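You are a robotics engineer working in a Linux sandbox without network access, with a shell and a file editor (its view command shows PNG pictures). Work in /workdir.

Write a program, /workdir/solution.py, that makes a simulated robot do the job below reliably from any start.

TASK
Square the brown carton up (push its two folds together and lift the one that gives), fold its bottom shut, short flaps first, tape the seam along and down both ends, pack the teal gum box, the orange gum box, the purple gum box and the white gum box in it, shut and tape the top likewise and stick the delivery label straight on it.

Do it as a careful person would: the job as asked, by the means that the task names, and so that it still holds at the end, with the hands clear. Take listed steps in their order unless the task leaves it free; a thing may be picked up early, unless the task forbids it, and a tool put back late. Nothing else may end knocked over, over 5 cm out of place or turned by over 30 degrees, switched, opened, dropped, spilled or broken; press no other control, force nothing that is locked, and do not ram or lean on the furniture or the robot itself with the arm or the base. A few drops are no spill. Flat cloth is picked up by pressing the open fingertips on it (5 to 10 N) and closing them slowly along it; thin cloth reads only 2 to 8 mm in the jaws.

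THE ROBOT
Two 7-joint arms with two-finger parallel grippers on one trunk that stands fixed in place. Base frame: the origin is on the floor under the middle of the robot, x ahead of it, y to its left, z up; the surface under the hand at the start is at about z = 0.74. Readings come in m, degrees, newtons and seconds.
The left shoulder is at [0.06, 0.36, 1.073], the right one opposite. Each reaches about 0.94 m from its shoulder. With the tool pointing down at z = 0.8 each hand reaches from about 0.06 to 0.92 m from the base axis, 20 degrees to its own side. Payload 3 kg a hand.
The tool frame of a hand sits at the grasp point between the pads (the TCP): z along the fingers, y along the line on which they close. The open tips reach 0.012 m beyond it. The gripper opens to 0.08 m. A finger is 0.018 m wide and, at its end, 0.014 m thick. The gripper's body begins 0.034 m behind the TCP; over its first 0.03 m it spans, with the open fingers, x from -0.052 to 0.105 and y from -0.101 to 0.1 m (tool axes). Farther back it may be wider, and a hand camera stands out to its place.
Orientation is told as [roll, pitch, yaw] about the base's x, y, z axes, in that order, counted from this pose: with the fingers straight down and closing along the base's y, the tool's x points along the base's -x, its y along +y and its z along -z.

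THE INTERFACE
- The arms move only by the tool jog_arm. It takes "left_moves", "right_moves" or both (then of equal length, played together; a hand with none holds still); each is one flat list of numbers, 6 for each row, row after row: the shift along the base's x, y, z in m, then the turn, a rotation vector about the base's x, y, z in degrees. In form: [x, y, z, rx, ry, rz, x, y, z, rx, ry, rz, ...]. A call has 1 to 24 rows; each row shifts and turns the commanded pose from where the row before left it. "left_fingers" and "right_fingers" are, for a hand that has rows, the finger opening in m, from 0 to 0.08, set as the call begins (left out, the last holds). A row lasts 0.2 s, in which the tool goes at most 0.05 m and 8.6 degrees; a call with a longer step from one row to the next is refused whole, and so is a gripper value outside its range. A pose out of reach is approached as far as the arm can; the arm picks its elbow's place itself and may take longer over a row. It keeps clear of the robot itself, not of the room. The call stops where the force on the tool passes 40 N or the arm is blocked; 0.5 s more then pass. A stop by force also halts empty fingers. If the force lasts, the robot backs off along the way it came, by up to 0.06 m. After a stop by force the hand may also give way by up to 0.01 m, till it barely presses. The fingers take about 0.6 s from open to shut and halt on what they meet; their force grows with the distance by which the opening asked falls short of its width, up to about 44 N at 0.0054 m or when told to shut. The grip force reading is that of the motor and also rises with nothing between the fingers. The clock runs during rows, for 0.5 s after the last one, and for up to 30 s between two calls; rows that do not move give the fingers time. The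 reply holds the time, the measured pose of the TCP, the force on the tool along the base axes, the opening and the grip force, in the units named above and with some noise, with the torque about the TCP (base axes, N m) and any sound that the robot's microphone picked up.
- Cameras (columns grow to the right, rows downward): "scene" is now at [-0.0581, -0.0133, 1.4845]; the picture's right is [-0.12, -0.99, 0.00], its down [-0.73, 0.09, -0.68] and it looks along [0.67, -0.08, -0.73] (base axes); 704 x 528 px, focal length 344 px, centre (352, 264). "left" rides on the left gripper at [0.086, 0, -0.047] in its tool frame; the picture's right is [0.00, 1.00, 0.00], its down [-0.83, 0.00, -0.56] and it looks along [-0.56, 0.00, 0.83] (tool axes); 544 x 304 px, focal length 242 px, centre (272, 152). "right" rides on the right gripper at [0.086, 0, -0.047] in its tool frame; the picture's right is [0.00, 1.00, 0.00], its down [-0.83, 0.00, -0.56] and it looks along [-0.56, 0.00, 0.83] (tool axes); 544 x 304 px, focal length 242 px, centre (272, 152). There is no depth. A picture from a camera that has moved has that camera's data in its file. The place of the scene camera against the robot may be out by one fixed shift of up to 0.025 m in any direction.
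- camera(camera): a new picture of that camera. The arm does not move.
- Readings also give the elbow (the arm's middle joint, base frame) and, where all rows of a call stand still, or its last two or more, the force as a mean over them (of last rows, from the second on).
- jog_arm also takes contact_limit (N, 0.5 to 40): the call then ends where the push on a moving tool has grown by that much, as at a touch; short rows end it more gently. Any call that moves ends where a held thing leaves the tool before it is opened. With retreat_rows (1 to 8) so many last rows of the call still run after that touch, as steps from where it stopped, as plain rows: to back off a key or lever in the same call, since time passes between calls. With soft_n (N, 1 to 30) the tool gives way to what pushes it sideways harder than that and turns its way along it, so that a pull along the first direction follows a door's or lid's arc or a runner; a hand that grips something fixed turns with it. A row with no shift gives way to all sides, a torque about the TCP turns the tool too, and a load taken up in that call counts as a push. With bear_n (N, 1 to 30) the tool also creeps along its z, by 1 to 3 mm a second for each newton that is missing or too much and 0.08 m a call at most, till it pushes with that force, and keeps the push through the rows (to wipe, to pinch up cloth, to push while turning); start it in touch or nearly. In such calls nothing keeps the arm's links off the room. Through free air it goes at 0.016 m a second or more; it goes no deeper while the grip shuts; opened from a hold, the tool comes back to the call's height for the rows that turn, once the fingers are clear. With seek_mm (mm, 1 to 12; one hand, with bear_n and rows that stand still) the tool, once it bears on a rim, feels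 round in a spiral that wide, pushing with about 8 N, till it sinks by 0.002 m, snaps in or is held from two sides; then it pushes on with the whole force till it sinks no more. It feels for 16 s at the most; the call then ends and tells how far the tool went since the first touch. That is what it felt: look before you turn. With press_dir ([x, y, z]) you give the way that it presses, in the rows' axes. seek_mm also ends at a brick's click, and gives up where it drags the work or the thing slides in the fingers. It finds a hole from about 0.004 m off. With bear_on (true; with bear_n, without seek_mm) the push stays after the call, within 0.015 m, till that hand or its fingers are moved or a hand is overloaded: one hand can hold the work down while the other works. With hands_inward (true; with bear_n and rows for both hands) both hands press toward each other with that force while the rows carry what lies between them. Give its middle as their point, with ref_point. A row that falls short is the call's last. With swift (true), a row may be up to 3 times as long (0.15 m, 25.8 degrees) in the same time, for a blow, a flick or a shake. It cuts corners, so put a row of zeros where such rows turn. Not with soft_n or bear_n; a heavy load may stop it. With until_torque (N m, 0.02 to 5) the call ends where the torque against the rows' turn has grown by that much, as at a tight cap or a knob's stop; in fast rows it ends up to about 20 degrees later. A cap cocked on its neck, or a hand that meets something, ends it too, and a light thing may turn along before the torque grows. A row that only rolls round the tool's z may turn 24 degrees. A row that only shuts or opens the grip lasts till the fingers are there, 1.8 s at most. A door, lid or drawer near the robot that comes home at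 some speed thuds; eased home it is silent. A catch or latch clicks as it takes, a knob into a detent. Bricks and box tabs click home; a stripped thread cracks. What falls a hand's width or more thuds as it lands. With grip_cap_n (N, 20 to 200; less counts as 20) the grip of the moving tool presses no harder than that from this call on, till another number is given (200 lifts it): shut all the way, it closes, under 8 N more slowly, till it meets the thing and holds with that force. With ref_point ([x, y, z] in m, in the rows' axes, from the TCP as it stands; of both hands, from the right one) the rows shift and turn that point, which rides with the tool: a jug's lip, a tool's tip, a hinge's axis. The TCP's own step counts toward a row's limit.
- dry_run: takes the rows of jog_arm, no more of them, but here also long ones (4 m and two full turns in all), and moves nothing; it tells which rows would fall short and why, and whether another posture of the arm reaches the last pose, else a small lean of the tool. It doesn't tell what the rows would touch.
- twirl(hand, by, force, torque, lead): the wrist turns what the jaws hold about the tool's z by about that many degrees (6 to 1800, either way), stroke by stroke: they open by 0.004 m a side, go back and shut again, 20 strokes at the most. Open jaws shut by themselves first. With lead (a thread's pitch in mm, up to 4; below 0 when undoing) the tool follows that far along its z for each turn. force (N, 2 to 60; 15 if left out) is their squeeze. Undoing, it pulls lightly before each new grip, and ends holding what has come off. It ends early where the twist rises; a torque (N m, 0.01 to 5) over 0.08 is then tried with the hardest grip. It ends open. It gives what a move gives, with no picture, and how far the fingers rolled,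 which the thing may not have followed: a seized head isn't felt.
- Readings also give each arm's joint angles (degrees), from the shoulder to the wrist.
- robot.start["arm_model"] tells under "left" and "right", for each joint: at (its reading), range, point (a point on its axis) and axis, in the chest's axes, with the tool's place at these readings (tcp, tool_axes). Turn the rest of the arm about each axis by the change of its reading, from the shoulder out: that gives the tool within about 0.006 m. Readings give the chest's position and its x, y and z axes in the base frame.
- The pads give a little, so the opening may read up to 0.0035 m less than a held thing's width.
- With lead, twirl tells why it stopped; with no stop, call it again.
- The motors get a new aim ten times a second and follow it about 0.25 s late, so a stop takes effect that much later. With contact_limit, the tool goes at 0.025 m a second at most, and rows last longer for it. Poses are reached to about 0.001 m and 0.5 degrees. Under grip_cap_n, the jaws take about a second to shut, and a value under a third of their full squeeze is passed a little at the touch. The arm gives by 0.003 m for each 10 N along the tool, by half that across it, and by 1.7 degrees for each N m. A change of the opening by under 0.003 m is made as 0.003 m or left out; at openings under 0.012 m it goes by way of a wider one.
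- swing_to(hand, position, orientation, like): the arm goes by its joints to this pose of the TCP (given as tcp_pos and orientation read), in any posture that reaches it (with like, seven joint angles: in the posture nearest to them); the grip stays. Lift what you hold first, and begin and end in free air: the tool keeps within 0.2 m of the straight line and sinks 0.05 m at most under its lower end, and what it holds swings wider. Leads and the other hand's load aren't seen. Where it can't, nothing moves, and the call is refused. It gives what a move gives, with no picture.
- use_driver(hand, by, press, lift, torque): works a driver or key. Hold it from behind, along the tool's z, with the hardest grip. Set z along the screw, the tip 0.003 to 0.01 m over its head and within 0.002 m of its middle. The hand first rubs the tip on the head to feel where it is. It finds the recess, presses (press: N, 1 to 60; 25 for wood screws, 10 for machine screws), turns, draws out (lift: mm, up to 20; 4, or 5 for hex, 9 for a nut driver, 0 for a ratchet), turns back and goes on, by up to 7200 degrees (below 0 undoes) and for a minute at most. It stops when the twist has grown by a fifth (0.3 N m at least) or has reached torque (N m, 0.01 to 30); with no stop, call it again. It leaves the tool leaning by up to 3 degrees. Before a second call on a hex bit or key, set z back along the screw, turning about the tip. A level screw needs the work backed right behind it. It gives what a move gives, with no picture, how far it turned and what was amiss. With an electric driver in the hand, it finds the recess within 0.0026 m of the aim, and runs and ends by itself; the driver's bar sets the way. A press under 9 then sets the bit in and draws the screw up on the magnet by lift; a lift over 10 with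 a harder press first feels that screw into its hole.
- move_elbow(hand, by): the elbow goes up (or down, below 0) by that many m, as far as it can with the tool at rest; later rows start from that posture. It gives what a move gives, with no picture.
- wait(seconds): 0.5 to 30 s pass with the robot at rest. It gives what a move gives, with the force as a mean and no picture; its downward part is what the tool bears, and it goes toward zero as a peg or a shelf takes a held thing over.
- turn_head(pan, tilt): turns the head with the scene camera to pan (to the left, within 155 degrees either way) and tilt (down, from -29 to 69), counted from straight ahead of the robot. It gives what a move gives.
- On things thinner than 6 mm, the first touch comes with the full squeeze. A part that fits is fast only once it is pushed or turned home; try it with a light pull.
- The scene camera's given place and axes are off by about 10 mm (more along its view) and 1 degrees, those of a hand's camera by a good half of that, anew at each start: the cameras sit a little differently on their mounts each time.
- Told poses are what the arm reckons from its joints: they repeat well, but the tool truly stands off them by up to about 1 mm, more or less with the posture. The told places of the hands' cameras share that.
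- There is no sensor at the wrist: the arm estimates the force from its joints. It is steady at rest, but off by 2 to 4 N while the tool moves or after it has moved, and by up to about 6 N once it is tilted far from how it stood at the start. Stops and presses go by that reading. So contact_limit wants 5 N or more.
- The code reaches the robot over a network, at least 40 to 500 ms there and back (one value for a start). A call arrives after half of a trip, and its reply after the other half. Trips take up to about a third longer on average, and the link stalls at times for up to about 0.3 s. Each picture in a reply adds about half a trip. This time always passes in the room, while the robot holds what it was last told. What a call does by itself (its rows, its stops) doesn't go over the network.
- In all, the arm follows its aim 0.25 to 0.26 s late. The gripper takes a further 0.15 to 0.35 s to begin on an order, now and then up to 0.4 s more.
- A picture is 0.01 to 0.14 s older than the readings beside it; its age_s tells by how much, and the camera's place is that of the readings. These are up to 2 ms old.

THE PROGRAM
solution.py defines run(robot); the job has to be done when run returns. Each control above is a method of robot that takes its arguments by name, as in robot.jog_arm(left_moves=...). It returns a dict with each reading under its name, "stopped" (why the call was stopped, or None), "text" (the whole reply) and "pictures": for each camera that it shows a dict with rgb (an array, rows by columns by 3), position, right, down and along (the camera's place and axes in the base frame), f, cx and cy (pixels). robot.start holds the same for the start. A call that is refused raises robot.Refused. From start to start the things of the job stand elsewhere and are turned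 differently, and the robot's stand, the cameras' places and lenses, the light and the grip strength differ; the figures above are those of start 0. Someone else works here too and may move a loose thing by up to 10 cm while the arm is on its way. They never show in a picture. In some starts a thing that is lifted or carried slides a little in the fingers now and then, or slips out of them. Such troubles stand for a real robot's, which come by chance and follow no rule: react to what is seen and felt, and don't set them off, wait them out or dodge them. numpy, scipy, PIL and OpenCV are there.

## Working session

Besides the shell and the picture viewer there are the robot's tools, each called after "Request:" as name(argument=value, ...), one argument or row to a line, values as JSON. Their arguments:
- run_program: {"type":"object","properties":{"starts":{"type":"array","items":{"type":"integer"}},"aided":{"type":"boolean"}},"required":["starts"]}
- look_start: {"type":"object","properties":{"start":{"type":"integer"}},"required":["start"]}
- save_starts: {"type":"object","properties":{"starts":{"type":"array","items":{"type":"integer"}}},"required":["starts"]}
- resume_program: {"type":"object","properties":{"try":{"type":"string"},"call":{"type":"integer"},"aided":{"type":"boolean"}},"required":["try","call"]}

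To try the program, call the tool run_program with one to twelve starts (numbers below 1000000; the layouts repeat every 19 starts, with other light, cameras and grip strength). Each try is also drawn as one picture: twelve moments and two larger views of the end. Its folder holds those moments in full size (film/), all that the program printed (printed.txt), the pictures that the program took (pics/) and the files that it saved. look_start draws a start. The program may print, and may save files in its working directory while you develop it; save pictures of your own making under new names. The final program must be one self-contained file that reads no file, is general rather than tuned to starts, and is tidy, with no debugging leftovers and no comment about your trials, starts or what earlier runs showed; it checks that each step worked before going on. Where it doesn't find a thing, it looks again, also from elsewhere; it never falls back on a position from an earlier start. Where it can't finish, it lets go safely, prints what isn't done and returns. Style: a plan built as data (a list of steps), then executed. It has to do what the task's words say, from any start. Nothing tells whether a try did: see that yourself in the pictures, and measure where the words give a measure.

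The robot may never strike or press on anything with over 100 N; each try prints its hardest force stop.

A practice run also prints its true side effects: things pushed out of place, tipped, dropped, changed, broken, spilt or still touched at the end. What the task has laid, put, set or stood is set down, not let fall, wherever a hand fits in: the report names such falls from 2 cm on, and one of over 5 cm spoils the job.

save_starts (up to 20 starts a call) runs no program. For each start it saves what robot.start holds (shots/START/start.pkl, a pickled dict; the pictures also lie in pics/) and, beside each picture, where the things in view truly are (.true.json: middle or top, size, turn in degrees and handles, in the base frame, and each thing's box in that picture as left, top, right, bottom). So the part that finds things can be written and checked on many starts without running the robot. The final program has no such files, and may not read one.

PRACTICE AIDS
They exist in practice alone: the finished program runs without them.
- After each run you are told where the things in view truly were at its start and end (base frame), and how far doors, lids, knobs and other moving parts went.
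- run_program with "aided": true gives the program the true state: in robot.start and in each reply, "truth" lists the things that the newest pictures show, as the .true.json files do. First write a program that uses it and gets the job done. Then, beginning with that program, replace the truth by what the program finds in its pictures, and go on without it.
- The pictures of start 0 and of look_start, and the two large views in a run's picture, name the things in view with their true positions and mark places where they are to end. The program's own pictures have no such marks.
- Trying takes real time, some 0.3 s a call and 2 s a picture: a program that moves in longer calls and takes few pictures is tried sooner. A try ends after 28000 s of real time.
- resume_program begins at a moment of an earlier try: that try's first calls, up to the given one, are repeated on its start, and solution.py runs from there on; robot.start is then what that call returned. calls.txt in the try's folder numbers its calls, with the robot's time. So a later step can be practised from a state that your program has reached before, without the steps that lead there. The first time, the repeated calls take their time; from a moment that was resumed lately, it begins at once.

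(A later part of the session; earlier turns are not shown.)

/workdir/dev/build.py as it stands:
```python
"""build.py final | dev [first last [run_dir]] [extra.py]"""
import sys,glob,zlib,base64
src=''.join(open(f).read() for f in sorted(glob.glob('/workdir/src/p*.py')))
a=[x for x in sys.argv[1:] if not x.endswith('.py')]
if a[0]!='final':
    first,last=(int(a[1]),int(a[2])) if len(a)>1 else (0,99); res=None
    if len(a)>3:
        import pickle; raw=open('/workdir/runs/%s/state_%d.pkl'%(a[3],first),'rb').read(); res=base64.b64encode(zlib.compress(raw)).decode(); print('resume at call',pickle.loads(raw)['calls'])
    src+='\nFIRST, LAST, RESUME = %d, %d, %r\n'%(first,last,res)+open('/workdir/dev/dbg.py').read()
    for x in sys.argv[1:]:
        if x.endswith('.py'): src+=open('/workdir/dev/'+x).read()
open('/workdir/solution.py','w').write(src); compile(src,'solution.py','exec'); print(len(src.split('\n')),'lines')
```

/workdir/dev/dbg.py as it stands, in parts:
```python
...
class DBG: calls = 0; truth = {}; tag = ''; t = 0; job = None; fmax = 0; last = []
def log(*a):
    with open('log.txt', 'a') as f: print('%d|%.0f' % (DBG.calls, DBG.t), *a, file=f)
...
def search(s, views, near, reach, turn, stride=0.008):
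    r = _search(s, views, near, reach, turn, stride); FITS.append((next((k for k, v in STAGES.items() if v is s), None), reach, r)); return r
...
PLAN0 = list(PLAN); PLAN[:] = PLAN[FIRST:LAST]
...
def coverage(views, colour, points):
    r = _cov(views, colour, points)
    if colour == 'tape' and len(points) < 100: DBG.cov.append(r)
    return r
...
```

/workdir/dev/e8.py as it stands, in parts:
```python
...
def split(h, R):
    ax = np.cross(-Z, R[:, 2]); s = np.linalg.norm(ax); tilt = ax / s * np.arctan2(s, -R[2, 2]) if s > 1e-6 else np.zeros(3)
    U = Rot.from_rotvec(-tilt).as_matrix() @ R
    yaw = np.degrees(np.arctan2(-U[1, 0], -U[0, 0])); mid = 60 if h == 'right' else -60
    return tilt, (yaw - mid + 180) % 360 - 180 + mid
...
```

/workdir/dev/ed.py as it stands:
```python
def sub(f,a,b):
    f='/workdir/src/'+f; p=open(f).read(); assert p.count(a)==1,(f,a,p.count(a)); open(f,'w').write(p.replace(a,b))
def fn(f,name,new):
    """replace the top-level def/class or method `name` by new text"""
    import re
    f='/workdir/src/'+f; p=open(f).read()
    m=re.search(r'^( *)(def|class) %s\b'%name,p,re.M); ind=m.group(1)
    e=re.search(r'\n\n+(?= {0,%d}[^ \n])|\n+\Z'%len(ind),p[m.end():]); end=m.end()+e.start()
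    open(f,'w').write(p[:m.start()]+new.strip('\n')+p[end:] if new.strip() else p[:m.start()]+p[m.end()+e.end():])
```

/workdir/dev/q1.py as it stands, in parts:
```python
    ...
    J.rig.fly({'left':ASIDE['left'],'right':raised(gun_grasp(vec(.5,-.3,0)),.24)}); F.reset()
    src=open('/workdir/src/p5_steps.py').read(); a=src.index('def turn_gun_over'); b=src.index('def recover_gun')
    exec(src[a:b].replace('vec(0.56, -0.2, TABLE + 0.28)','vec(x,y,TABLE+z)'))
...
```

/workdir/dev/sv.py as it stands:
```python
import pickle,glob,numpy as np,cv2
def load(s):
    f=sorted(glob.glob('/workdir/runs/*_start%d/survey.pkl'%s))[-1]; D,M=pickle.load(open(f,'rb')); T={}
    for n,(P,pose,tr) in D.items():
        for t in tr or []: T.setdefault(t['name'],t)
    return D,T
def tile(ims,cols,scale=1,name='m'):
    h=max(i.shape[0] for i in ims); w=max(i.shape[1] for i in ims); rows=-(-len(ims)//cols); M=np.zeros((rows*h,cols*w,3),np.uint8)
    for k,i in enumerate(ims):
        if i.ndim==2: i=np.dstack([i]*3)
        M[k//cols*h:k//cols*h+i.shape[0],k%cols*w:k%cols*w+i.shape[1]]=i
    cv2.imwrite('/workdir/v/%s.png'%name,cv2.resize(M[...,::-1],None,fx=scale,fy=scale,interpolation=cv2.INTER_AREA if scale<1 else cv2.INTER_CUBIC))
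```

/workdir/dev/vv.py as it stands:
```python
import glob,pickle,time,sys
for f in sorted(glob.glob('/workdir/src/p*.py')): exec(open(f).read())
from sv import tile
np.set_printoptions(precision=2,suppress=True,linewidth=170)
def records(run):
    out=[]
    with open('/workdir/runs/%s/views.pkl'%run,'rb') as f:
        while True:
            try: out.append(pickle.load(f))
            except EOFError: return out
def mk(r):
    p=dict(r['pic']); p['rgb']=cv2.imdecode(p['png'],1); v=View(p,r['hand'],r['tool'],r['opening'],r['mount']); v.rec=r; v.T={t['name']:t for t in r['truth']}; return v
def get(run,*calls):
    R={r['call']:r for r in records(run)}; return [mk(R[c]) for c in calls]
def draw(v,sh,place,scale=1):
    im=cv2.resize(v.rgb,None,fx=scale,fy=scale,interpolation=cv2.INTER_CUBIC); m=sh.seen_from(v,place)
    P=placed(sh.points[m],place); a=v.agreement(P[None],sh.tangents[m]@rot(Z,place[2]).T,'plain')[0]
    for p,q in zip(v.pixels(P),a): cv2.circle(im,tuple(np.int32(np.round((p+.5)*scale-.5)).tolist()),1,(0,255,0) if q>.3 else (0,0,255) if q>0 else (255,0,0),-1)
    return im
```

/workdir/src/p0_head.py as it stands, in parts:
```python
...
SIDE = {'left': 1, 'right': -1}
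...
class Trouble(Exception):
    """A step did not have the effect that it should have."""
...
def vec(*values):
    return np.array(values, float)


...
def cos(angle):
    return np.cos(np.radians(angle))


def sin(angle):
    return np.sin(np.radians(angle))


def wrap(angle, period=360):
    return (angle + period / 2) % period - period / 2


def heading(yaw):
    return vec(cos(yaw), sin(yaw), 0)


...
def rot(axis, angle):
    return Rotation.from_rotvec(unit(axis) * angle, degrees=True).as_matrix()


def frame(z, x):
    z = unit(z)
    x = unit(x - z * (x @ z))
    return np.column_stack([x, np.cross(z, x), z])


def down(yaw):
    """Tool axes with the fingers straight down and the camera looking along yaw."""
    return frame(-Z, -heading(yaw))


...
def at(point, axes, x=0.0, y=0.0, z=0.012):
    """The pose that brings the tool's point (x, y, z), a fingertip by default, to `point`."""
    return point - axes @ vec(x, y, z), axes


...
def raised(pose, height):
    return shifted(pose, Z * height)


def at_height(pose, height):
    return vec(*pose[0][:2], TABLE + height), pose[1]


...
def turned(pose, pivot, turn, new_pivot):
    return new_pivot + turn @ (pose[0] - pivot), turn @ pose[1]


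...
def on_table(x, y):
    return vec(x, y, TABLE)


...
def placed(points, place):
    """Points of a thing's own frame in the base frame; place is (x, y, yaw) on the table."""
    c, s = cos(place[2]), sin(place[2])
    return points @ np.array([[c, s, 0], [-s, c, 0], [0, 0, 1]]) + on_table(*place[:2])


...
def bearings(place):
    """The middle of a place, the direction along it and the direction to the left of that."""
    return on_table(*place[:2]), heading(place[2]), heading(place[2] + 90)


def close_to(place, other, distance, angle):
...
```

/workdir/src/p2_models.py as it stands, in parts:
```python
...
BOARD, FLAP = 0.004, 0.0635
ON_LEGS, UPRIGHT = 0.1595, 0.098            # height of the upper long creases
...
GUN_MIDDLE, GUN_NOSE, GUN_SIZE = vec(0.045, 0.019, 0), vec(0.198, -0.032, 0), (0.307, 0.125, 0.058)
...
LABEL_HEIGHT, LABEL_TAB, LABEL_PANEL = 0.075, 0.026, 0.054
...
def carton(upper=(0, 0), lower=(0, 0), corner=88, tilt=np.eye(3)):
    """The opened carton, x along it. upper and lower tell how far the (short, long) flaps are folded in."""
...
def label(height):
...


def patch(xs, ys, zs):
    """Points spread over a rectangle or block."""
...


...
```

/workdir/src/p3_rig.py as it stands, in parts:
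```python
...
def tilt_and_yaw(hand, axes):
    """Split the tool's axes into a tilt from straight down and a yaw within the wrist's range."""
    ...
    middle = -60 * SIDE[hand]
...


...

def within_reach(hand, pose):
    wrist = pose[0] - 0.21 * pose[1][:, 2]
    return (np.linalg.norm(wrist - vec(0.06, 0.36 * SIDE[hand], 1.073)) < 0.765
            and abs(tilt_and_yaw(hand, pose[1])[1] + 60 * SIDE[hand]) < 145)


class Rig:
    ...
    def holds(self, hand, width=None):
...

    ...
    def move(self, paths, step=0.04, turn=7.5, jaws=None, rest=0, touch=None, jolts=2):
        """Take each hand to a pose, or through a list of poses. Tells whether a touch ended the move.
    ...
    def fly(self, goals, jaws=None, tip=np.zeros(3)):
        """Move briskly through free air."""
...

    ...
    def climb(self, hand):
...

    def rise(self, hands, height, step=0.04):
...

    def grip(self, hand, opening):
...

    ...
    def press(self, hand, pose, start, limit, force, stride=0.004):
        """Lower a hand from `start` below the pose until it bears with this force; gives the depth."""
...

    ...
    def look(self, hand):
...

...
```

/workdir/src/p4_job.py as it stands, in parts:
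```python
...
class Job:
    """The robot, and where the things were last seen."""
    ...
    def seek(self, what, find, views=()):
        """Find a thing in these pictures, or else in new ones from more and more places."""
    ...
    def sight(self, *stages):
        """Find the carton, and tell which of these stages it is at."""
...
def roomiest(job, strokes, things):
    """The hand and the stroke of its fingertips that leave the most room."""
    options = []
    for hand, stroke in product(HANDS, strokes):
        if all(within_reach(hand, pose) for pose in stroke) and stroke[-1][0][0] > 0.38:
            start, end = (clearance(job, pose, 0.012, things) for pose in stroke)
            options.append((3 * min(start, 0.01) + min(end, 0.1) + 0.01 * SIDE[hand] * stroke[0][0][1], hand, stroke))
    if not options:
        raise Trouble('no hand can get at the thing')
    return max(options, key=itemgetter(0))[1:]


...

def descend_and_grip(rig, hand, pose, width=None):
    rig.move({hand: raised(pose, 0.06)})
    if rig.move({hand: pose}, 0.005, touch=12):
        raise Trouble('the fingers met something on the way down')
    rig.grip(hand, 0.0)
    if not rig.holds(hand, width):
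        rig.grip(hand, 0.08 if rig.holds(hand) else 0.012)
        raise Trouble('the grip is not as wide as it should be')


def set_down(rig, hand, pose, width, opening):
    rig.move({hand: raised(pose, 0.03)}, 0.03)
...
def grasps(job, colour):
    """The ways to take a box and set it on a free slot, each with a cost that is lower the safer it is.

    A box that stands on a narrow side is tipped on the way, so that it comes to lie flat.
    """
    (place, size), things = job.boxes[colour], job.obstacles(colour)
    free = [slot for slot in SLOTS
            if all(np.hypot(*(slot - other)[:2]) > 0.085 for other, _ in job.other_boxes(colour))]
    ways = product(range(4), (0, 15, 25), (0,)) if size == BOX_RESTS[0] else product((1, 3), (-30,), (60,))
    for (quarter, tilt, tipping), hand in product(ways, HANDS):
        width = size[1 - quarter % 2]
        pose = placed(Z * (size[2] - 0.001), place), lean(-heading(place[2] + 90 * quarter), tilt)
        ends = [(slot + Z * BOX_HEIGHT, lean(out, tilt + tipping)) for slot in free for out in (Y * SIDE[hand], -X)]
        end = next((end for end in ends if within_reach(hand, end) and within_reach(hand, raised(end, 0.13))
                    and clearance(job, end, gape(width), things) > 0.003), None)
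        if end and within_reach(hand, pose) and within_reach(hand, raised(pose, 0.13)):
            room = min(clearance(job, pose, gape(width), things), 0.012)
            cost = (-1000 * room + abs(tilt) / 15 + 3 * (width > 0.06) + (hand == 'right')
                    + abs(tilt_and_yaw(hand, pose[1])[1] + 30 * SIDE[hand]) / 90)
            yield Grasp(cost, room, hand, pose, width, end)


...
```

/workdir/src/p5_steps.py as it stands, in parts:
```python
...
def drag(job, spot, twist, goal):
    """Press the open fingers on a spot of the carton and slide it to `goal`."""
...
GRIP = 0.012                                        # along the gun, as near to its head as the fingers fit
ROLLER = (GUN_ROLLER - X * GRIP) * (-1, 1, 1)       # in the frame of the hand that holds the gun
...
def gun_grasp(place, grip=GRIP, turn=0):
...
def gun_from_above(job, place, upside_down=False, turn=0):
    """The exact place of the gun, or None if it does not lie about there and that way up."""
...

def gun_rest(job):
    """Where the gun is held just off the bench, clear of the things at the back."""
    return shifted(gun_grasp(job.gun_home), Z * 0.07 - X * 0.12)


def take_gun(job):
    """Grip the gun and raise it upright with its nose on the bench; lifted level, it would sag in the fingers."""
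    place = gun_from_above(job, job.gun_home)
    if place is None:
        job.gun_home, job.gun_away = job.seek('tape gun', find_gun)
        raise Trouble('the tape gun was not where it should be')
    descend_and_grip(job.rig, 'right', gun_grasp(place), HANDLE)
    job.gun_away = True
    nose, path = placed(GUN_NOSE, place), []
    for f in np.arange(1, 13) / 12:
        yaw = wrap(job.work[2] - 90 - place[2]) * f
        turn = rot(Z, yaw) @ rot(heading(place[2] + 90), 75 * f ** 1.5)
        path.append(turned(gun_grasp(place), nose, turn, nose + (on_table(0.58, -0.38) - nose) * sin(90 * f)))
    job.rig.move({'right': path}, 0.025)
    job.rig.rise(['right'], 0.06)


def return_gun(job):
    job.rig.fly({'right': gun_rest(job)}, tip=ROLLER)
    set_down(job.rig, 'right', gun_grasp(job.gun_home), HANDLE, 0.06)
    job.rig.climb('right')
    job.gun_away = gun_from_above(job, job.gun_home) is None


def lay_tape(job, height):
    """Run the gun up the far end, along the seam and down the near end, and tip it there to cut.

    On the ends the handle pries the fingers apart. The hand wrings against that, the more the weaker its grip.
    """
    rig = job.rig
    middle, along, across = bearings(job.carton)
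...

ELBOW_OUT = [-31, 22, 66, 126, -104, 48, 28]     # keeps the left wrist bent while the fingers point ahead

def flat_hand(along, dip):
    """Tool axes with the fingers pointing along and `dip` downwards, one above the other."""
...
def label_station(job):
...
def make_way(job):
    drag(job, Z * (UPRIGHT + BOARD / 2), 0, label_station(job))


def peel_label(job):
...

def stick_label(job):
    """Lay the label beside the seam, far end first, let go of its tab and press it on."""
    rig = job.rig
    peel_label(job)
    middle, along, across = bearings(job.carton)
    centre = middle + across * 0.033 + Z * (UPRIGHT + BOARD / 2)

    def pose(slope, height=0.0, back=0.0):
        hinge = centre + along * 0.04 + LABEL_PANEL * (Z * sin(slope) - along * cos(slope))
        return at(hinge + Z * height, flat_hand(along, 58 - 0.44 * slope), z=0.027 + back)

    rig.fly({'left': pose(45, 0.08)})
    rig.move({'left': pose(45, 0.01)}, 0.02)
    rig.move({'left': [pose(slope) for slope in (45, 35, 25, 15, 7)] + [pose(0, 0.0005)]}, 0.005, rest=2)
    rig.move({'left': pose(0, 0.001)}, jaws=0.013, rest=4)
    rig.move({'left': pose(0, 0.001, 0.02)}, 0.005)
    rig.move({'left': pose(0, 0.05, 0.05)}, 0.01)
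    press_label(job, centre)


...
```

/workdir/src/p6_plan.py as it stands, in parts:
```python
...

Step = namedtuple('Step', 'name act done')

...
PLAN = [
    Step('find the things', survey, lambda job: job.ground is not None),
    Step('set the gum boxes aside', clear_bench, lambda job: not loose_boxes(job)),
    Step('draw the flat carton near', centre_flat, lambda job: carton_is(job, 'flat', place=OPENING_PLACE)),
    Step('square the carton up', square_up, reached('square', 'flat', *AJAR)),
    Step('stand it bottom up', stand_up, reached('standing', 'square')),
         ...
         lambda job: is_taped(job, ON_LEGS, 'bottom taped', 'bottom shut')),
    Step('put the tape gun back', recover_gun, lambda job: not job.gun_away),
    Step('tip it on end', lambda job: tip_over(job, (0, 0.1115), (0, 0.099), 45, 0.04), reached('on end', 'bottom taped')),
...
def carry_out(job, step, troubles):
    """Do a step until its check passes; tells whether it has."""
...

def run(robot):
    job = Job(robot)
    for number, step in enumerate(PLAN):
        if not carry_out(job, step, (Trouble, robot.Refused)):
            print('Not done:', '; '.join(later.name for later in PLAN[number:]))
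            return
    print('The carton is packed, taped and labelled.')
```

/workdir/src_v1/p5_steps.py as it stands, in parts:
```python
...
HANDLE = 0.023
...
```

```bash
cd /workdir/dev; cut -c1-200 ../runs/057_start26/log.txt | head -13; cut -c1-80 ../runs/057_start26/trace.txt; python3 - <<'EOF'
exec(open('vv.py').read())
R=records('057_start26'); tile([mk(r).rgb[60:230,130:420] for r in R],4,1.1)
EOF
```

```text
428|0 == 22 x
430|888 start {'centre': [0.53, -0.167, 0.875], 'size': [0.05, 0.08, 0.0], 'yaw': -86.0, 'tilt': 43, 'foot_top_z': [0.848, 0.902]} [-0.1, 2.5, 1.1]
432|890 45 {'centre': [0.532, -0.166, 0.866], 'size': [0.05, 0.08, 0.0], 'yaw': -86.0, 'tilt': 42, 'foot_top_z': [0.84, 0.892]} [-1.1, 3.5, 2.6]
434|891 35 {'centre': [0.529, -0.167, 0.863], 'size': [0.05, 0.08, 0.0], 'yaw': -86.0, 'tilt': 35, 'foot_top_z': [0.84, 0.886]} [0.6, 3.1, 1.7]
436|892 25 {'centre': [0.526, -0.167, 0.86], 'size': [0.05, 0.08, 0.0], 'yaw': -86.0, 'tilt': 28, 'foot_top_z': [0.84, 0.88]} [0.4, 2.8, 2.7]
438|894 15 {'centre': [0.525, -0.167, 0.856], 'size': [0.05, 0.08, 0.0], 'yaw': -86.0, 'tilt': 19, 'foot_top_z': [0.84, 0.871]} [1.3, 2.8, 2.5]
440|896 7 {'centre': [0.525, -0.166, 0.852], 'size': [0.05, 0.08, 0.0], 'yaw': -86.0, 'tilt': 3, 'foot_top_z': [0.84, 0.865]} [0.6, 2.6, 3.1]
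442|897 0 {'centre': [0.525, -0.167, 0.851], 'size': [0.05, 0.08, 0.0], 'yaw': -85.0, 'tilt': 0, 'foot_top_z': [0.84, 0.863]} [0.7, 3.6, 8.7]
444|900 open {'centre': [0.522, -0.167, 0.848], 'size': [0.05, 0.08, 0.0], 'yaw': -85.0, 'tilt': 0, 'foot_top_z': [0.84, 0.857]} [0.4, 1.9, 2.7]
446|901 back {'centre': [0.52, -0.167, 0.84], 'size': [0.05, 0.08, 0.0], 'yaw': -85.0, 'tilt': 0, 'foot_top_z': [0.84, 0.841]} [1.5, 1.0, -1.2]
448|904 up {'centre': [0.52, -0.167, 0.84], 'size': [0.05, 0.08, 0.0], 'yaw': -85.0, 'tilt': 0, 'foot_top_z': [0.84, 0.841]} [1.4, 2.2, -0.2]
448|904 END cpu 0
448|904     teal gum box {'centre': [0.481, -0.206, 0.765], 'yaw': -84.0, 'tilt': 0, 'foot_top_z': [0.747, 0.783]}
429 888 jog | l [496, -171, 905] F[0, 2, 1] T[-0.1, 0.1, -0.3] w0.4 g35 j6=73 | 
431 890 jog | l [497, -170, 895] F[-1, 4, 3] T[-0.2, 0.1, -0.3] w0.4 g35 j6=73 |
433 891 jog | l [492, -171, 890] F[1, 3, 2] T[0.0, 0.1, -0.3] w0.4 g35 j6=71 | r
435 892 jog | l [489, -171, 884] F[0, 3, 3] T[0.0, 0.2, -0.3] w0.4 g34 j6=69 | r
437 894 jog | l [487, -171, 876] F[1, 3, 2] T[-0.1, 0.1, -0.2] w0.4 g34 j6=68 | 
439 896 jog | l [487, -171, 870] F[1, 3, 3] T[-0.1, 0.2, -0.2] w0.4 g36 j6=67 | 
441 897 jog | l [488, -171, 867] F[1, 4, 9] T[-0.1, -0.0, -0.2] w0.4 g35 j6=67 |
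443 900 jog | l [488, -172, 865] F[0, 2, 3] T[-0.0, 0.2, -0.2] w13.4 g0 j6=67 | 
445 901 jog | l [477, -172, 882] F[2, 1, -1] T[0.1, 0.0, -0.2] w13.4 g0 j6=68 | 
447 904 jog | l [462, -173, 956] F[1, 2, 0] T[-0.2, 0.1, -0.3] w13.4 g0 j6=71 | 
```

View /workdir/v/m.png

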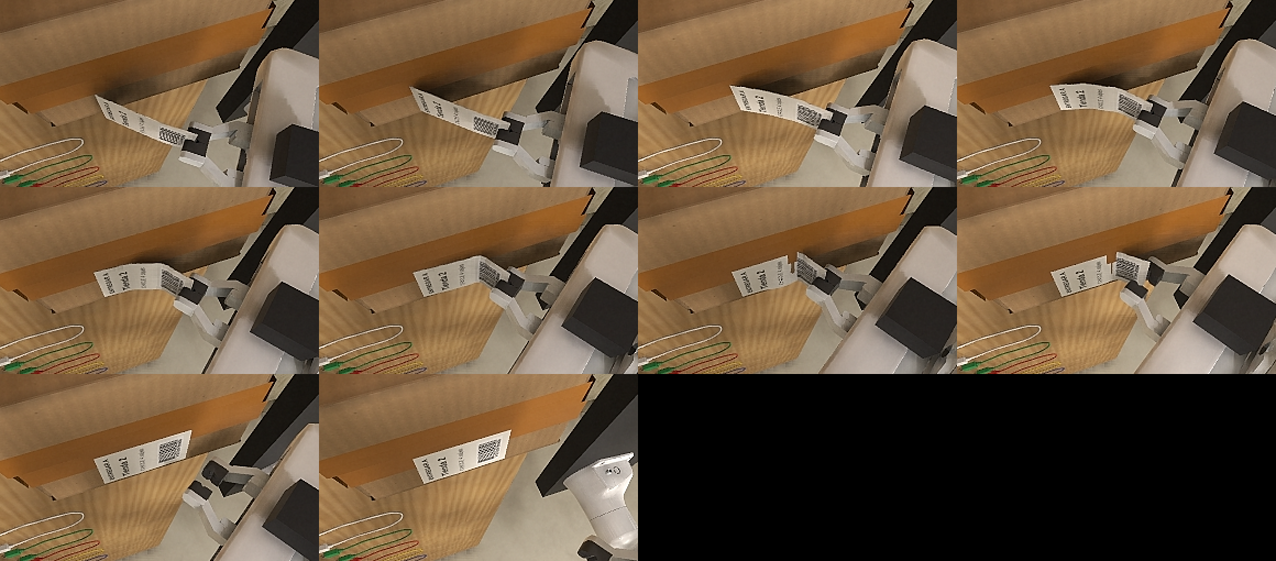

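```bash
cd /workdir/runs; for d in 050_* 056_*; do echo -n "$d "; grep "seek label" $d/log.txt | sed -E 's/.*err (\[[^]]*\]).*/\1/' | tr '\n' ' '; c=$(grep "== 22" $d/log.txt | cut -d'|' -f1); [ -n "$c" ] && awk -v c=$c '$1>c && $1<c+16' $d/trace.txt | grep -B0 "w0\.[0-9] g" | head -6 | tail -2 | sed -E 's/.*l \[[^,]*,[^,]*, ([0-9]*)\] F\[[^,]*,[^,]*, ([^]]*)\].* \| r.*/z\1 F\2/' | tr '\n' ' '; grep "delivery label {" $d/log.txt | sed -E "s/.*'centre': //; s/, 'tilt.*//"; echo; done | grep -v '^$'
```

```text
050_start19 [-0.9  0.5 -0.1] [-1.1  0.6 -0.1] z905 F1 z866 F10 [0.521, -0.065, 0.84], 'yaw': -85.0
050_start20 [ 2.3 -0.1 -0.1] [ 0.3 -0.2  0. ] z905 F1 z865 F4 [0.517, -0.064, 0.84], 'yaw': -84.0
050_start23 [ 0.1  0.4 -0.5] [0.799, 0.151, 0.815], 'yaw': -91.0
050_start27 [0.5 1.6 0.1] [-0.3  0.3  0.1] z905 F3 z866 F12 [0.521, -0.064, 0.84], 'yaw': -84.0
050_start28 [-0.   0.3  0.5] [0.89, 0.161, 0.815], 'yaw': -63.0
050_start29 [-0.1 -0.7  0.4] [-0.7 -1.3  0.4] z905 F-2 z866 F4 [0.52, -0.104, 0.84], 'yaw': -84.0
050_start30 [-2.1  1.6  0.5] [0.859, 0.079, 0.815], 'yaw': -96.0
050_start31 [ 0.6  0.4 -0.4] [-0.6  0.2 -0.2] z905 F0 z866 F4 [0.516, -0.097, 0.84], 'yaw': -85.0
050_start32 [0.6 0.5 0.2] [-1.6 -1.   0.7] z905 F2 z865 F5 [0.518, -0.062, 0.84], 'yaw': -84.0
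050_start33 [-0.8 -0.4  0.2] [0.791, 0.141, 0.815], 'yaw': -92.0
056_start17 [-2.2  0.1 -0.5] [-1.6  0.5 -0.5] z904 F-3 z867 F8 [0.519, -0.065, 0.84], 'yaw': -84.0
056_start21 [0.  0.3 0.3] [0.742, 0.001, 0.815], 'yaw': -86.0
056_start22 [-0.6 -0.6  0.3] [-1.3 -0.2  0.3] z905 F0 z867 F7 [0.519, -0.064, 0.84], 'yaw': -85.0
056_start23 [-0.6  0.6 -0.3] [-0.2  0.3 -0.3] z905 F-1 z864 F-1 [0.518, -0.065, 0.84], 'yaw': -84.0
056_start24 [-3.9  0.3  0.7] [-2.7 -0.6  0.5] z905 F0 z867 F5 [0.52, -0.063, 0.84], 'yaw': -84.0
056_start25 [-0.9  0.4 -0.1] [-1.6 -0.4  0.1] z905 F-1 z865 F-1 [0.516, -0.063, 0.84], 'yaw': -84.0
056_start26 [-1.  -1.1 -0. ] [-2.7 -1.6 -0.1] z905 F2 z867 F8 [0.522, -0.138, 0.84], 'yaw': 5.0
056_start28 [1.  0.7 0.6] [ 0.3 -0.7  0.8] z904 F0 z865 F3 [0.517, -0.063, 0.84], 'yaw': -84.0
056_start30 [-4.6  2.7  0.3] [-1.9  1.   0.2] z905 F1 z865 F5 [0.521, -0.08, 0.84], 'yaw': -85.0
056_start34 [-0.3 -0.5 -0.1] [-0.3 -0.4 -0.2] z905 F0 z865 F5 [0.519, -0.081, 0.84], 'yaw': -84.0
056_start35 [-0.9  0.  -0.5] [-1.6 -0.8 -0.3] z905 F2 z866 F6 [0.519, -0.119, 0.84], 'yaw': -86.0
056_start37 [-1.6  0.1 -0.8] [-0.9 -0.5 -0.5] z905 F-2 z866 F4 [0.52, -0.152, 0.84], 'yaw': -85.0
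```

```bash
cd /workdir/runs; sed -n '/== 1 /,/== 2 /p' 056_start23/log.txt | cut -c1-170;  awk '$1>=46 && $1<=95' 056_start23/trace.txt | cut -c1-80; sed -n '/== 13 /,/== 14 /p' 056_start23/log.txt | grep -v sight | cut -c1-170
```

```text
13|13 == 1 set the gum boxes aside
55|109   ! left hand out of reach, approached as far as the arm can: row 1 (row 1: the arm would meet the robot's body; short by 0.029 m and 0.0 degrees)
55|109 TROUBLE a pose is out of reach
56|110   ! left hand out of reach, approached as far as the arm can: row 1 (row 1: the arm would meet the robot's body; short by 0.005 m and 0.0 degrees)
72|139    moved purple gum box [-78.   1.   0.] -> [0.711, 0.271, 0.758] -178.0 0
74|142    seek purple gum box [709, 270, -88] err [-1.9 -1.1  0.4] tilt 0 SCAN 
88|165 == 2 draw the flat carton near
46 94 jog | l [730, 64, 775] F[0, -1, -1] T[0.1, -0.1, 0.2] w66.6 g0 j6=23 | r [
47 96 jog | l [730, 64, 775] F[0, -1, -1] T[0.2, -0.1, 0.2] w43.5 g40 j6=23 | r 
48 98 jog | l [729, 64, 875] F[2, 0, -2] T[-0.1, 0.0, 0.2] w43.5 g40 j6=29 | r [
49 101 jog | l [460, 389, 876] F[-1, -1, -1] T[0.0, -0.1, 0.2] w43.5 g39 j6=-6 |
50 102 jog | l [460, 390, 806] F[1, -1, 0] T[0.1, 0.2, 0.3] w43.5 g40 j6=10 | r 
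51 104 jog | l [461, 390, 776] F[1, 1, -1] T[-0.1, -0.1, 0.0] w43.5 g40 j6=20 | 
52 106 jog | l [461, 390, 776] F[0, 1, 0] T[-0.2, 0.0, 0.0] w66.6 g0 j6=20 | r [
53 108 jog | l [406, 390, 894] F[-1, 0, -2] T[-0.1, -0.2, 0.0] w66.6 g0 j6=-2 | 
55 109 jog | l [406, 390, 901] F[1, 1, -1] T[-0.1, 0.0, 0.1] w66.6 g0 j6=-3 | r 
56 110 jog | l [405, 390, 904] F[2, 0, 0] T[0.1, 0.1, 0.2] w66.6 g0 j6=-2 | r [4
57 114 jog | l [787, 270, 1040] F[1, 0, 0] T[-0.1, 0.2, 0.1] w12.5 g0 j6=36 | r 
58 116 jog | l [787, 270, 834] F[3, -2, -1] T[0.1, 0.3, 0.1] w12.5 g0 j6=24 | r 
59 118 jog | l [788, 271, 800] F[1, 0, -1] T[-0.1, 0.1, 0.2] w12.5 g0 j6=23 | r 
60 119 jog | l [788, 271, 797] F[1, 2, -1] T[-0.2, 0.1, -0.0] w12.5 g0 j6=23 | r
61 120 jog | l [788, 271, 794] F[1, 2, 0] T[-0.2, -0.0, 0.0] w12.5 g0 j6=23 | r 
62 121 jog | l [788, 271, 792] F[0, 1, -1] T[-0.1, -0.1, 0.0] w12.5 g0 j6=23 | r
63 123 jog | l [788, 271, 791] F[1, 1, 2] T[-0.1, 0.0, 0.1] w12.5 g0 j6=24 | r [
64 124 jog | l [787, 271, 791] F[0, 1, 4] T[-0.1, 0.0, 0.1] w12.5 g0 j6=24 | r [
65 125 jog | l [787, 271, 791] F[0, 1, 6] T[-0.2, 0.0, 0.1] w12.5 g0 j6=24 | r [
66 128 jog | l [708, 271, 791] F[4, 0, 6] T[-0.1, 0.2, 0.1] w12.5 g0 j6=18 | r [
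67 130 jog | l [707, 271, 1042] F[0, -1, -1] T[0.0, -0.0, 0.2] w12.5 g0 j6=37 | 
68 133 jog | l [427, 142, 1119] F[0, 0, -1] T[-0.1, 0.1, 0.0] w79.9 g0 j6=82 | r
69 136 swi | l [427, 142, 1118] F[0, 1, 0] T[-0.2, 0.0, 0.1] w79.9 g0 j6=67 | r 
70 137 swi | l [427, 142, 1118] F[0, 0, 0] T[-0.1, 0.1, 0.1] w79.9 g0 j6=67 | r 
71 139 jog | l [486, 134, 1033] F[-1, 1, 0] T[-0.2, -0.0, 0.0] w79.9 g0 j6=51 | 
74 142 jog | l [427, 143, 1118] F[0, 0, -2] T[-0.2, -0.0, 0.0] w79.9 g0 j6=67 | 
75 145 jog | l [709, 269, 1040] F[-1, 0, -1] T[-0.1, -0.1, -0.0] w67.1 g0 j6=63 
76 146 jog | l [709, 270, 906] F[0, -1, 0] T[-0.1, 0.0, 0.0] w67.1 g0 j6=47 | r 
78 148 jog | l [711, 271, 836] F[1, 0, 0] T[-0.1, 0.1, 0.1] w67.1 g0 j6=40 | r [
79 151 jog | l [711, 271, 776] F[0, 0, -1] T[-0.1, 0.0, 0.0] w67.1 g0 j6=35 | r 
80 153 jog | l [711, 271, 776] F[0, 0, -1] T[-0.1, -0.0, 0.0] w43.5 g39 j6=35 | 
81 154 jog | l [711, 271, 876] F[1, 1, -2] T[-0.1, 0.2, 0.0] w43.5 g40 j6=45 | r
82 156 jog | l [460, 290, 876] F[0, -1, -1] T[-0.0, 0.0, -0.0] w43.5 g39 j6=26 |
83 157 jog | l [460, 290, 806] F[0, 0, -1] T[-0.1, 0.1, -0.0] w43.5 g40 j6=14 | 
84 159 jog | l [460, 290, 776] F[0, 0, -2] T[-0.1, 0.0, 0.0] w43.5 g39 j6=9 | r 
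85 162 jog | l [460, 290, 776] F[0, 0, -2] T[-0.1, 0.0, 0.0] w66.6 g0 j6=9 | r [
86 163 jog | l [460, 290, 906] F[0, 0, -1] T[-0.1, 0.0, -0.1] w66.6 g0 j6=31 | r
88 165 jog | l [460, 290, 1039] F[0, 2, -3] T[-0.2, 0.0, 0.0] w66.6 g0 j6=55 | r
89 168 jog | l [426, 141, 1118] F[0, 0, -1] T[-0.1, 0.1, 0.0] w79.7 g0 j6=67 | r
92 172 jog | l [420, 520, 1100] F[1, -1, -1] T[0.0, 0.1, 0.0] w79.7 g0 j6=66 | r
93 174 jog | l [420, 520, 1100] F[0, -1, -1] T[0.1, 0.1, 0.1] w79.7 g0 j6=66 | r
94 176 jog | l [420, 520, 1100] F[0, -1, -1] T[0.1, 0.1, 0.0] w79.7 g0 j6=66 | r
95 177 jog | l [420, 520, 1100] F[0, -1, -1] T[0.1, 0.1, 0.0] w79.7 g0 j6=66 | r
266|540 == 13 pack the teal gum box
273|555 TROUBLE the grip is not as wide as it should be
277|563    moved teal gum box [70. 33.  0.] -> [0.53, 0.523, 0.758] -178.0 0
300|595    seek teal gum box [530, 524, 91] err [-0.   1.4 -0.5] tilt 0 SCAN 
300|595 TROUBLE the teal gum box was not where it should be
315|618    moved teal gum box [-70. -33.   0.] -> [0.46, 0.49, 0.758] -180.0 0
327|640   stop: stopped in row 7 (left hand): the force on the tool changed by as much as was asked; the c
331|649    moved teal gum box [  31. -494.    7.] -> [0.491, -0.004, 0.765] 94.0 0
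332|649 == 14 pack the orange gum box
```

```bash
cd /workdir/dev; cat > e_tmp.py <<'EOF'
from ed import *
fn('p3_rig.py','within_reach','''
def within_reach(hand, pose):
    wrist = pose[0] - 0.21 * pose[1][:, 2] - vec(0.06, 0.36 * SIDE[hand], 1.073)     # from the shoulder
    return (np.linalg.norm(wrist) < 0.765 and np.hypot(*wrist[:2]) > 0.29
            and abs(tilt_and_yaw(hand, pose[1])[1] + 60 * SIDE[hand]) < 145)
''')
sub('p4_job.py','for out in (Y * SIDE[hand], -X)]','for out in (Y * SIDE[hand], X)]')
fn('p4_job.py','descend_and_grip','''
def descend_and_grip(rig, hand, pose, width=None):
    """Grip a thing of this width; if none is given, whatever lies where the fingers come down."""
    rig.move({hand: raised(pose, 0.06)})
    if rig.move({hand: pose}, 0.005, touch=12) and width:
        raise Trouble('the fingers met something on the way down')
    rig.grip(hand, 0.0)
    if not rig.holds(hand, width):
        rig.grip(hand, 0.08 if rig.holds(hand) else 0.012)
        raise Trouble('the grip is not as wide as it should be')
''')
fn('p5_steps.py','gun_rest','''
def gun_rising(job, place, grip=GRIP):
    """The poses that raise the gun from a place, with its nose on the bench; held level, it sags in the fingers."""
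    nose, path = placed(GUN_NOSE, place), []
    for f in np.arange(13) / 12:
        yaw = wrap(job.work[2] - 90 - place[2]) * f
        turn = rot(Z, yaw) @ rot(heading(place[2] + 90), 75 * f ** 1.5)
        path.append(turned(gun_grasp(place, grip), nose, turn, nose + (on_table(0.58, -0.38) - nose) * sin(90 * f)))
    return path
''')
fn('p5_steps.py','take_gun','''
def take_gun(job):
    place = gun_from_above(job, job.gun_home)
    if place is None:
        job.gun_home, job.gun_away = job.seek('tape gun', find_gun)
        raise Trouble('the tape gun was not where it should be')
    descend_and_grip(job.rig, 'right', gun_grasp(place), HANDLE)
    job.gun_away = True
    job.rig.move({'right': gun_rising(job, place)}, 0.025)
    job.rig.rise(['right'], 0.06)
''')
fn('p5_steps.py','return_gun','''
def return_gun(job):
    """Stand the gun on its nose, which tells how far it has slid in the fingers, and lay it down in its place."""
    rig, upright = job.rig, gun_rising(job, job.gun_home)[-1]
    rig.move({'right': at_height(rig.aim['right'], 0.34)})
    rig.fly({'right': at_height(upright, 0.34)})
    rig.move({'right': upright}, 0.005, touch=8)
    slid = max(0, rig.aim['right'][0][2] - upright[0][2]) / sin(75)
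    rig.move({'right': gun_rising(job, job.gun_home, GRIP - slid)[::-1]}, 0.02, rest=2)
    rig.grip('right', 0.06)
    rig.climb('right')
    job.gun_away = gun_from_above(job, job.gun_home) is None
''')
p='/workdir/src/p5_steps.py'; s=open(p).read(); a=s.index('def stick_label(job):')
s=s[:a]+'''def label_spot(job):
    """The place for the label: on the top, beside the seam."""
    return vec(*placed(Y * 0.033, job.carton)[:2], job.carton[2])


def find_laid_label(job, views):
    place, match = label(LID).search(views, label_spot(job), 0.02, 10, 0.005)
    paper = placed(patch((-0.035, 0.035), (-0.02, 0.02), LID), place)
    return place if match > 0.5 and coverage(views, 'white', paper) > 0.3 else None


def lay_label(job):
    """Lay the label down far end first, let go of its tab and draw back."""
    rig, (middle, along, _) = job.rig, bearings(label_spot(job))

    def pose(slope, height=0.0, back=0.0):
        hinge = middle + along * 0.04 + LABEL_PANEL * (Z * sin(slope) - along * cos(slope))
        return at(hinge + Z * (LID + height), flat_hand(along, 58 - 0.44 * slope), z=0.027 + back)

    rig.fly({'left': pose(45, 0.08)}, 0.0)
    rig.move({'left': pose(45, 0.01)}, 0.02)
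    rig.move({'left': [pose(slope) for slope in (45, 35, 25, 15, 7)]}, 0.005, rest=4)
    rig.move({'left': pose(0, 0.001)}, 0.003, rest=4)
    rig.grip('left', 0.013)
    rig.move({'left': pose(0, 0.001, 0.02)}, 0.005)
    rig.move({'left': pose(0, 0.05, 0.05)}, 0.01, rest=1)


def press_label(rig, place):
    spots = [at(placed(vec(s, 0, LID), place), down(place[2])) for s in (0.01, 0.03, -0.01, -0.03)]
    rig.fly({'left': raised(spots[0], 0.06)}, 0.018)
    for spot in spots:
        rig.move({'left': raised(spot, 0.02)}, 0.015)
        rig.press('left', spot, -0.008, 0.015, 10)
        rig.move({'left': raised(spot, 0.02)}, 0.006)
    rig.rise(['left'], 0.15)


def stick_label(job):
    """Peel the label off, lay it on the carton, again if it has clung to a finger, and press it on."""
    peel_label(job)
    for _ in range(4):
        lay_label(job)
        place = find_laid_label(job, [job.rig.look('left')])
        if place is not None:
            press_label(job.rig, place)
            return
    raise Trouble('the label has not stayed on the carton')


def is_labelled(job):
    job.sight('sealed')
    place = find_laid_label(job, job.views)
    return place is not None and close_to(place, label_spot(job), 0.02, 8)
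'''
open(p,'w').write(s)
sub('p5_steps.py',"ELBOW_OUT = [","LID = UPRIGHT + BOARD / 2\nELBOW_OUT = [")
sub('p5_steps.py',"drag(job, Z * (UPRIGHT + BOARD / 2), 0, label_station(job))","drag(job, Z * LID, 0, label_station(job))")
sub('p6_plan.py',"Step = namedtuple('Step', 'name act done')","Step = namedtuple('Step', 'name act done vital', defaults=[True])     # no later step can do without a vital one")
p='/workdir/src/p6_plan.py'; s=open(p).read()
s=s.replace("lambda job: not job.gun_away),","lambda job: not job.gun_away, vital=False),")
a=s.index('def run(robot):')
s=s[:a]+'''def run(robot):
    job, undone = Job(robot), []
    for number, step in enumerate(PLAN):
        if not carry_out(job, step, (Trouble, robot.Refused, ValueError)):
            undone.append(step.name)
            if step.vital:
                undone += [later.name for later in PLAN[number + 1:]]
                break
    print('Not done: ' + '; '.join(undone) if undone else 'The carton is packed, taped and labelled.')
'''
open(p,'w').write(s)
EOF
python3 e_tmp.py; cat vv.py; cat > q6.py <<'EOF'
exec(open('vv.py').read())
import glob,types
for d in sorted(glob.glob('/workdir/runs/05[06]_*')):
    R=[r for r in records(d.split('/')[-1]) if r['tag'] in (21,22)]
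    if not R or R[-1]['tag']!=22: continue
    out=[]
    for pair in ([r for r in R if r['tag']==21][-2:], R[-2:]):
        job=types.SimpleNamespace(carton=R[-1]['carton']); V=[mk(r) for r in pair]
        place,match=label(LID).search(V,label_spot(job),0.02,10,0.005)
        out.append('%.2f w%.2f %s'%(match,coverage(V,'white',placed(patch((-0.035,0.035),(-0.02,0.02),LID),place)),np.round((place-label_spot(job))*(1e3,1e3,1),1)))
    print(d[-11:],*out,sep=' | ')
EOF
python3 q6.py
```

```text
import glob,pickle,time,sys
for f in sorted(glob.glob('/workdir/src/p*.py')): exec(open(f).read())
from sv import tile
np.set_printoptions(precision=2,suppress=True,linewidth=170)
def records(run):
    out=[]
    with open('/workdir/runs/%s/views.pkl'%run,'rb') as f:
        while True:
            try: out.append(pickle.load(f))
            except EOFError: return out
def mk(r):
    p=dict(r['pic']); p['rgb']=cv2.imdecode(p['png'],1); v=View(p,r['hand'],r['tool'],r['opening'],r['mount']); v.rec=r; v.T={t['name']:t for t in r['truth']}; return v
def get(run,*calls):
    R={r['call']:r for r in records(run)}; return [mk(R[c]) for c in calls]
def draw(v,sh,place,scale=1):
    im=cv2.resize(v.rgb,None,fx=scale,fy=scale,interpolation=cv2.INTER_CUBIC); m=sh.seen_from(v,place)
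    P=placed(sh.points[m],place); a=v.agreement(P[None],sh.tangents[m]@rot(Z,place[2]).T,'plain')[0]
    for p,q in zip(v.pixels(P),a): cv2.circle(im,tuple(np.int32(np.round((p+.5)*scale-.5)).tolist()),1,(0,255,0) if q>.3 else (0,0,255) if q>0 else (255,0,0),-1)
    return im
050_start19 | 0.34 w0.00 [46.3 17.7 -1.1] | 0.88 w1.00 [ 0.5 -0.3  0.2]
050_start20 | 0.28 w0.00 [17.8 15.7 -2. ] | 0.89 w1.00 [-0.7  0.5  0.2]
050_start27 | 0.27 w0.00 [14.7 15.  -2.4] | 0.89 w0.99 [3.6 0.6 0.3]
050_start29 | 0.28 w0.00 [11.1 15.5 -0.8] | 0.88 w1.00 [ 2.5 -1.4 -0.3]
050_start31 | 0.28 w0.00 [12.8 15.3  0.3] | 0.88 w1.00 [ 2.5 -0.2  0.6]
050_start32 | 0.33 w0.00 [47.3 17.1 -1.7] | 0.88 w0.99 [ 1.  -0.7  0.1]
056_start17 | 0.35 w0.00 [46.5 16.6 -2.3] | 0.89 w1.00 [ 1.6 -0.5  0.3]
056_start22 | 0.27 w0.00 [20.1 15.8 -0.6] | 0.88 w0.99 [1.3 0.3 0.1]
056_start23 | 0.34 w0.00 [51.8 18.7 -5. ] | 0.89 w0.99 [ 1.6 -0.7  0.6]
056_start24 | 0.34 w0.00 [50.7 18.2 -2.7] | 0.88 w0.99 [2.4 1.2 0. ]
056_start25 | 0.27 w0.00 [18.4 15.6 -2.1] | 0.88 w1.00 [-2.4  2.1  0.4]
056_start26 | 0.27 w0.00 [-11.4   8.7  -8.1] | 0.42 w0.62 [-7.6  9.8  6.2]
056_start28 | 0.34 w0.00 [47.5 17.2 -1.3] | 0.89 w0.99 [-0.1  1.6  0.6]
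056_start30 | 0.34 w0.00 [45.8 17.8 -0.8] | 0.89 w1.00 [ 0.8  2.2 -0.5]
056_start34 | 0.27 w0.00 [23.9 15.9 -1.5] | 0.88 w1.00 [ 0.5 -0.5  0. ]
056_start35 | 0.28 w0.00 [-7.2 10.1 -8. ] | 0.89 w1.00 [ 0.9  1.2 -0.4]
056_start37 | 0.29 w0.00 [-6.8 10.2 -8.6] | 0.89 w1.00 [-1.2 -0.1  0.7]
```

```bash
cd /workdir/dev; python3 - <<'EOF'
from ed import *
sub('p5_steps.py',"match > 0.5 and coverage(views, 'white', paper) > 0.3","match > 0.6 and coverage(views, 'white', paper) > 0.6")
EOF
cat > x10.py <<'EOF'
def act(job):
    rig = job.rig; DONE.append(1)
    middle, along, across = bearings(job.work)
    def truth(tag):
        rig.look('left'); rig.look('right'); t = DBG.truth['red tape gun']; log('GUN', tag, t['centre'], t['yaw'], t['tilt'], 'away', job.gun_away)
    truth('home')
    for slide in (0, 1):
        take_gun(job)
        pose = at(middle + Z * 0.09 - across * 0.3, frame(across, rot(across, -10) @ Z), *ROLLER)
        rig.fly({'right': pose})
        if slide:
            rig.move({'right': rig.aim['right']}, jaws=0.027, rest=1); rig.grip('right', 0.0)
        return_gun(job); truth(slide)
DONE = []
PLAN[:] = [PLAN0[0], Step('x', act, lambda job: bool(DONE))]; PLAN0.append(PLAN[1])
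EOF
python3 build.py dev x10.py
```

```text
1851 lines
```

Request:
run_program(
  starts=[21,23],
  aided=true,
)

```text
start 21: the program ran to its end; ended at 130 s after 58 calls; force stops 0; side effects: none; picture: runs/058_start21/film.png
truly, at the start (base frame, m): brown carton middle [0.573, -0.233, 0.742], turned -72.0 degrees; teal gum box middle [0.547, -0.037, 0.758], turned -77.0 degrees; brown carton inside top [0.533, -0.247, 0.806], turned -72.0 degrees; orange gum box middle [0.577, 0.066, 0.758], turned -73.0 degrees; purple gum box middle [0.667, -0.026, 0.758], turned -2.0 degrees; white gum box middle [0.454, 0.108, 0.758], turned 173.0 degrees; delivery label middle [0.742, 0.001, 0.815], turned -86.0 degrees; brown carton front bottom flap middle [0.497, -0.259, 0.742], turned to 0.0 degrees (shut 90.0, open 0.0); brown carton left bottom flap middle [0.491, -0.226, 0.748], turned to 0.0 degrees (shut 90.0, open 0.0); brown carton back bottom flap middle [0.537, -0.377, 0.75], turned to 0.0 degrees (shut 90.0, open 0.0); brown carton left wall middle [0.563, -0.202, 0.748], turned to 2.0 degrees (shut 90.0, open 0.0); brown carton back wall middle [0.613, -0.352, 0.75], turned to 178.0 degrees (shut 90.0, open 0.0); brown carton left top flap middle [0.635, -0.178, 0.748], turned to 0.0 degrees (shut 90.0, open 0.0); brown carton front top flap middle [0.649, -0.208, 0.742], turned to 0.0 degrees (shut 90.0, open 0.0); white lead middle [0.591, 0.23, 0.743]; brown carton back top flap middle [0.689, -0.326, 0.75], turned to 0.0 degrees (shut 90.0, open 0.0)
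truly, at the end (base frame, m): brown carton middle [0.574, -0.208, 0.742], turned -73.0 degrees; teal gum box middle [0.547, -0.037, 0.758], turned -77.0 degrees; brown carton inside top [0.534, -0.221, 0.806], turned -73.0 degrees; orange gum box middle [0.577, 0.066, 0.758], turned -73.0 degrees; purple gum box middle [0.667, -0.026, 0.758], turned -2.0 degrees; white gum box middle [0.454, 0.108, 0.758], turned 173.0 degrees; delivery label middle [0.742, 0.001, 0.815], turned -86.0 degrees; red tape gun middle [0.575, -0.564, 0.769], turned 4.0 degrees; brown carton right bottom flap middle [0.548, -0.381, 0.744], turned to 0.0 degrees (shut 90.0, open 0.0); brown carton back bottom flap middle [0.535, -0.351, 0.75], turned to 0.5 degrees (shut 90.0, open 0.0); brown carton right wall middle [0.621, -0.359, 0.744], turned to 2.0 degrees (shut 90.0, open 0.0); brown carton back wall middle [0.611, -0.327, 0.75], turned to 178.0 degrees (shut 90.0, open 0.0); white lead middle [0.591, 0.23, 0.743]; brown carton back top flap middle [0.688, -0.303, 0.75], turned to 0.0 degrees (shut 90.0, open 0.0)
truly, parts that move: brown carton front bottom flap turns from 90 (shut) to 0 (open) degrees: 0 at the start, 0 to 1 on the way, 1 at the end; brown carton left bottom flap turns from 90 (shut) to 0 (open) degrees: 0 at the start, -1.1 to 0 on the way, -1.1 at the end; brown carton back bottom flap turns from 90 (shut) to 0 (open) degrees: 0 at the start, 0 to 0.7 on the way, 0.5 at the end; brown carton left wall turns from 90 (shut) to 0 (open) degrees: 2 at the start, 2 to 2 on the way, 2 at the end; brown carton back wall turns from 90 (shut) to 0 (open) degrees: 178 at the start, 178 to 178 on the way, 178 at the end; brown carton left top flap turns from 90 (shut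) to 0 (open) degrees: 0 at the start, 0 to 0 on the way, 0 at the end; brown carton front top flap turns from 90 (shut) to 0 (open) degrees: 0 at the start, 0 to 0.1 on the way, 0.1 at the end; brown carton back top flap turns from 90 (shut) to 0 (open) degrees: 0 at the start, 0 to 0 on the way, 0 at the end
The carton is packed, taped and labelled.

start 23: the program ran to its end; ended at 124 s after 58 calls; force stops 0; side effects: none; picture: runs/058_start23/film.png
truly, at the start (base frame, m): brown carton middle [0.622, -0.095, 0.742], turned -106.0 degrees; teal gum box middle [0.517, 0.109, 0.758], turned 154.0 degrees; brown carton inside top [0.581, -0.084, 0.806], turned -106.0 degrees; orange gum box middle [0.675, 0.205, 0.758], turned -84.0 degrees; purple gum box middle [0.789, 0.27, 0.758], turned -179.0 degrees; white gum box middle [0.729, 0.065, 0.758], turned -96.0 degrees; delivery label middle [0.799, 0.151, 0.815], turned -91.0 degrees; brown carton back wall middle [0.587, -0.215, 0.75], turned to 178.0 degrees (shut 90.0, open 0.0); brown carton back bottom flap middle [0.51, -0.193, 0.75], turned to 0.0 degrees (shut 90.0, open 0.0); brown carton back top flap middle [0.664, -0.238, 0.75], turned to 0.0 degrees (shut 90.0, open 0.0); brown carton front bottom flap middle [0.545, -0.073, 0.742], turned to 0.0 degrees (shut 90.0, open 0.0); brown carton left wall middle [0.631, -0.064, 0.748], turned to 2.0 degrees (shut 90.0, open 0.0); brown carton left bottom flap middle [0.558, -0.043, 0.748], turned to 0.0 degrees (shut 90.0, open 0.0); brown carton front top flap middle [0.699, -0.118, 0.742], turned to 0.0 degrees (shut 90.0, open 0.0); brown carton left top flap middle [0.704, -0.085, 0.748], turned to 0.0 degrees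 (shut 90.0, open 0.0); white lead middle [0.641, 0.38, 0.743]
truly, at the end (base frame, m): teal gum box middle [0.517, 0.109, 0.758], turned 154.0 degrees; brown carton inside top [0.587, -0.067, 0.806], turned -97.0 degrees; orange gum box middle [0.675, 0.205, 0.758], turned -84.0 degrees; purple gum box middle [0.789, 0.27, 0.758], turned -179.0 degrees; white gum box middle [0.729, 0.065, 0.758], turned -96.0 degrees; delivery label middle [0.799, 0.151, 0.815], turned -91.0 degrees; red tape gun middle [0.701, -0.446, 0.769], turned 9.0 degrees; brown carton right top flap middle [0.684, -0.238, 0.744], turned to 0.1 degrees (shut 90.0, open 0.0); brown carton right wall middle [0.609, -0.229, 0.744], turned to 2.0 degrees (shut 90.0, open 0.0); brown carton back top flap middle [0.692, -0.206, 0.75], turned to 0.0 degrees (shut 90.0, open 0.0); brown carton back wall middle [0.613, -0.196, 0.75], turned to 178.0 degrees (shut 90.0, open 0.0); brown carton back bottom flap middle [0.533, -0.186, 0.75], turned to 0.4 degrees (shut 90.0, open 0.0); brown carton left bottom flap middle [0.557, -0.03, 0.748], turned to 0.1 degrees (shut 90.0, open 0.0); brown carton front bottom flap middle [0.549, -0.062, 0.742], turned to 0.0 degrees (shut 90.0, open 0.0)
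truly, parts that move: brown carton back wall turns from 90 (shut) to 0 (open) degrees: 178 at the start, 178 to 178 on the way, 178 at the end; brown carton back bottom flap turns from 90 (shut) to 0 (open) degrees: 0 at the start, 0 to 0.4 on the way, 0.4 at the end; brown carton back top flap turns from 90 (shut) to 0 (open) degrees: 0 at the start, 0 to 0 on the way, 0 at the end; brown carton front bottom flap turns from 90 (shut) to 0 (open) degrees: 0 at the start, 0 to 0 on the way, 0 at the end; brown carton left wall turns from 90 (shut) to 0 (open) degrees: 2 at the start, 2 to 2 on the way, 2 at the end; brown carton left bottom flap turns from 90 (shut) to 0 (open) degrees: 0 at the start, 0 to 0.1 on the way, 0.1 at the end; brown carton front top flap turns from 90 (shut) to 0 (open) degrees: 0 at the start, 0 to 0 on the way, -0 at the end; brown carton left top flap turns from 90 (shut) to 0 (open) degrees: 0 at the start, 0 to 0.1 on the way, 0.1 at the end
The carton is packed, taped and labelled.
```

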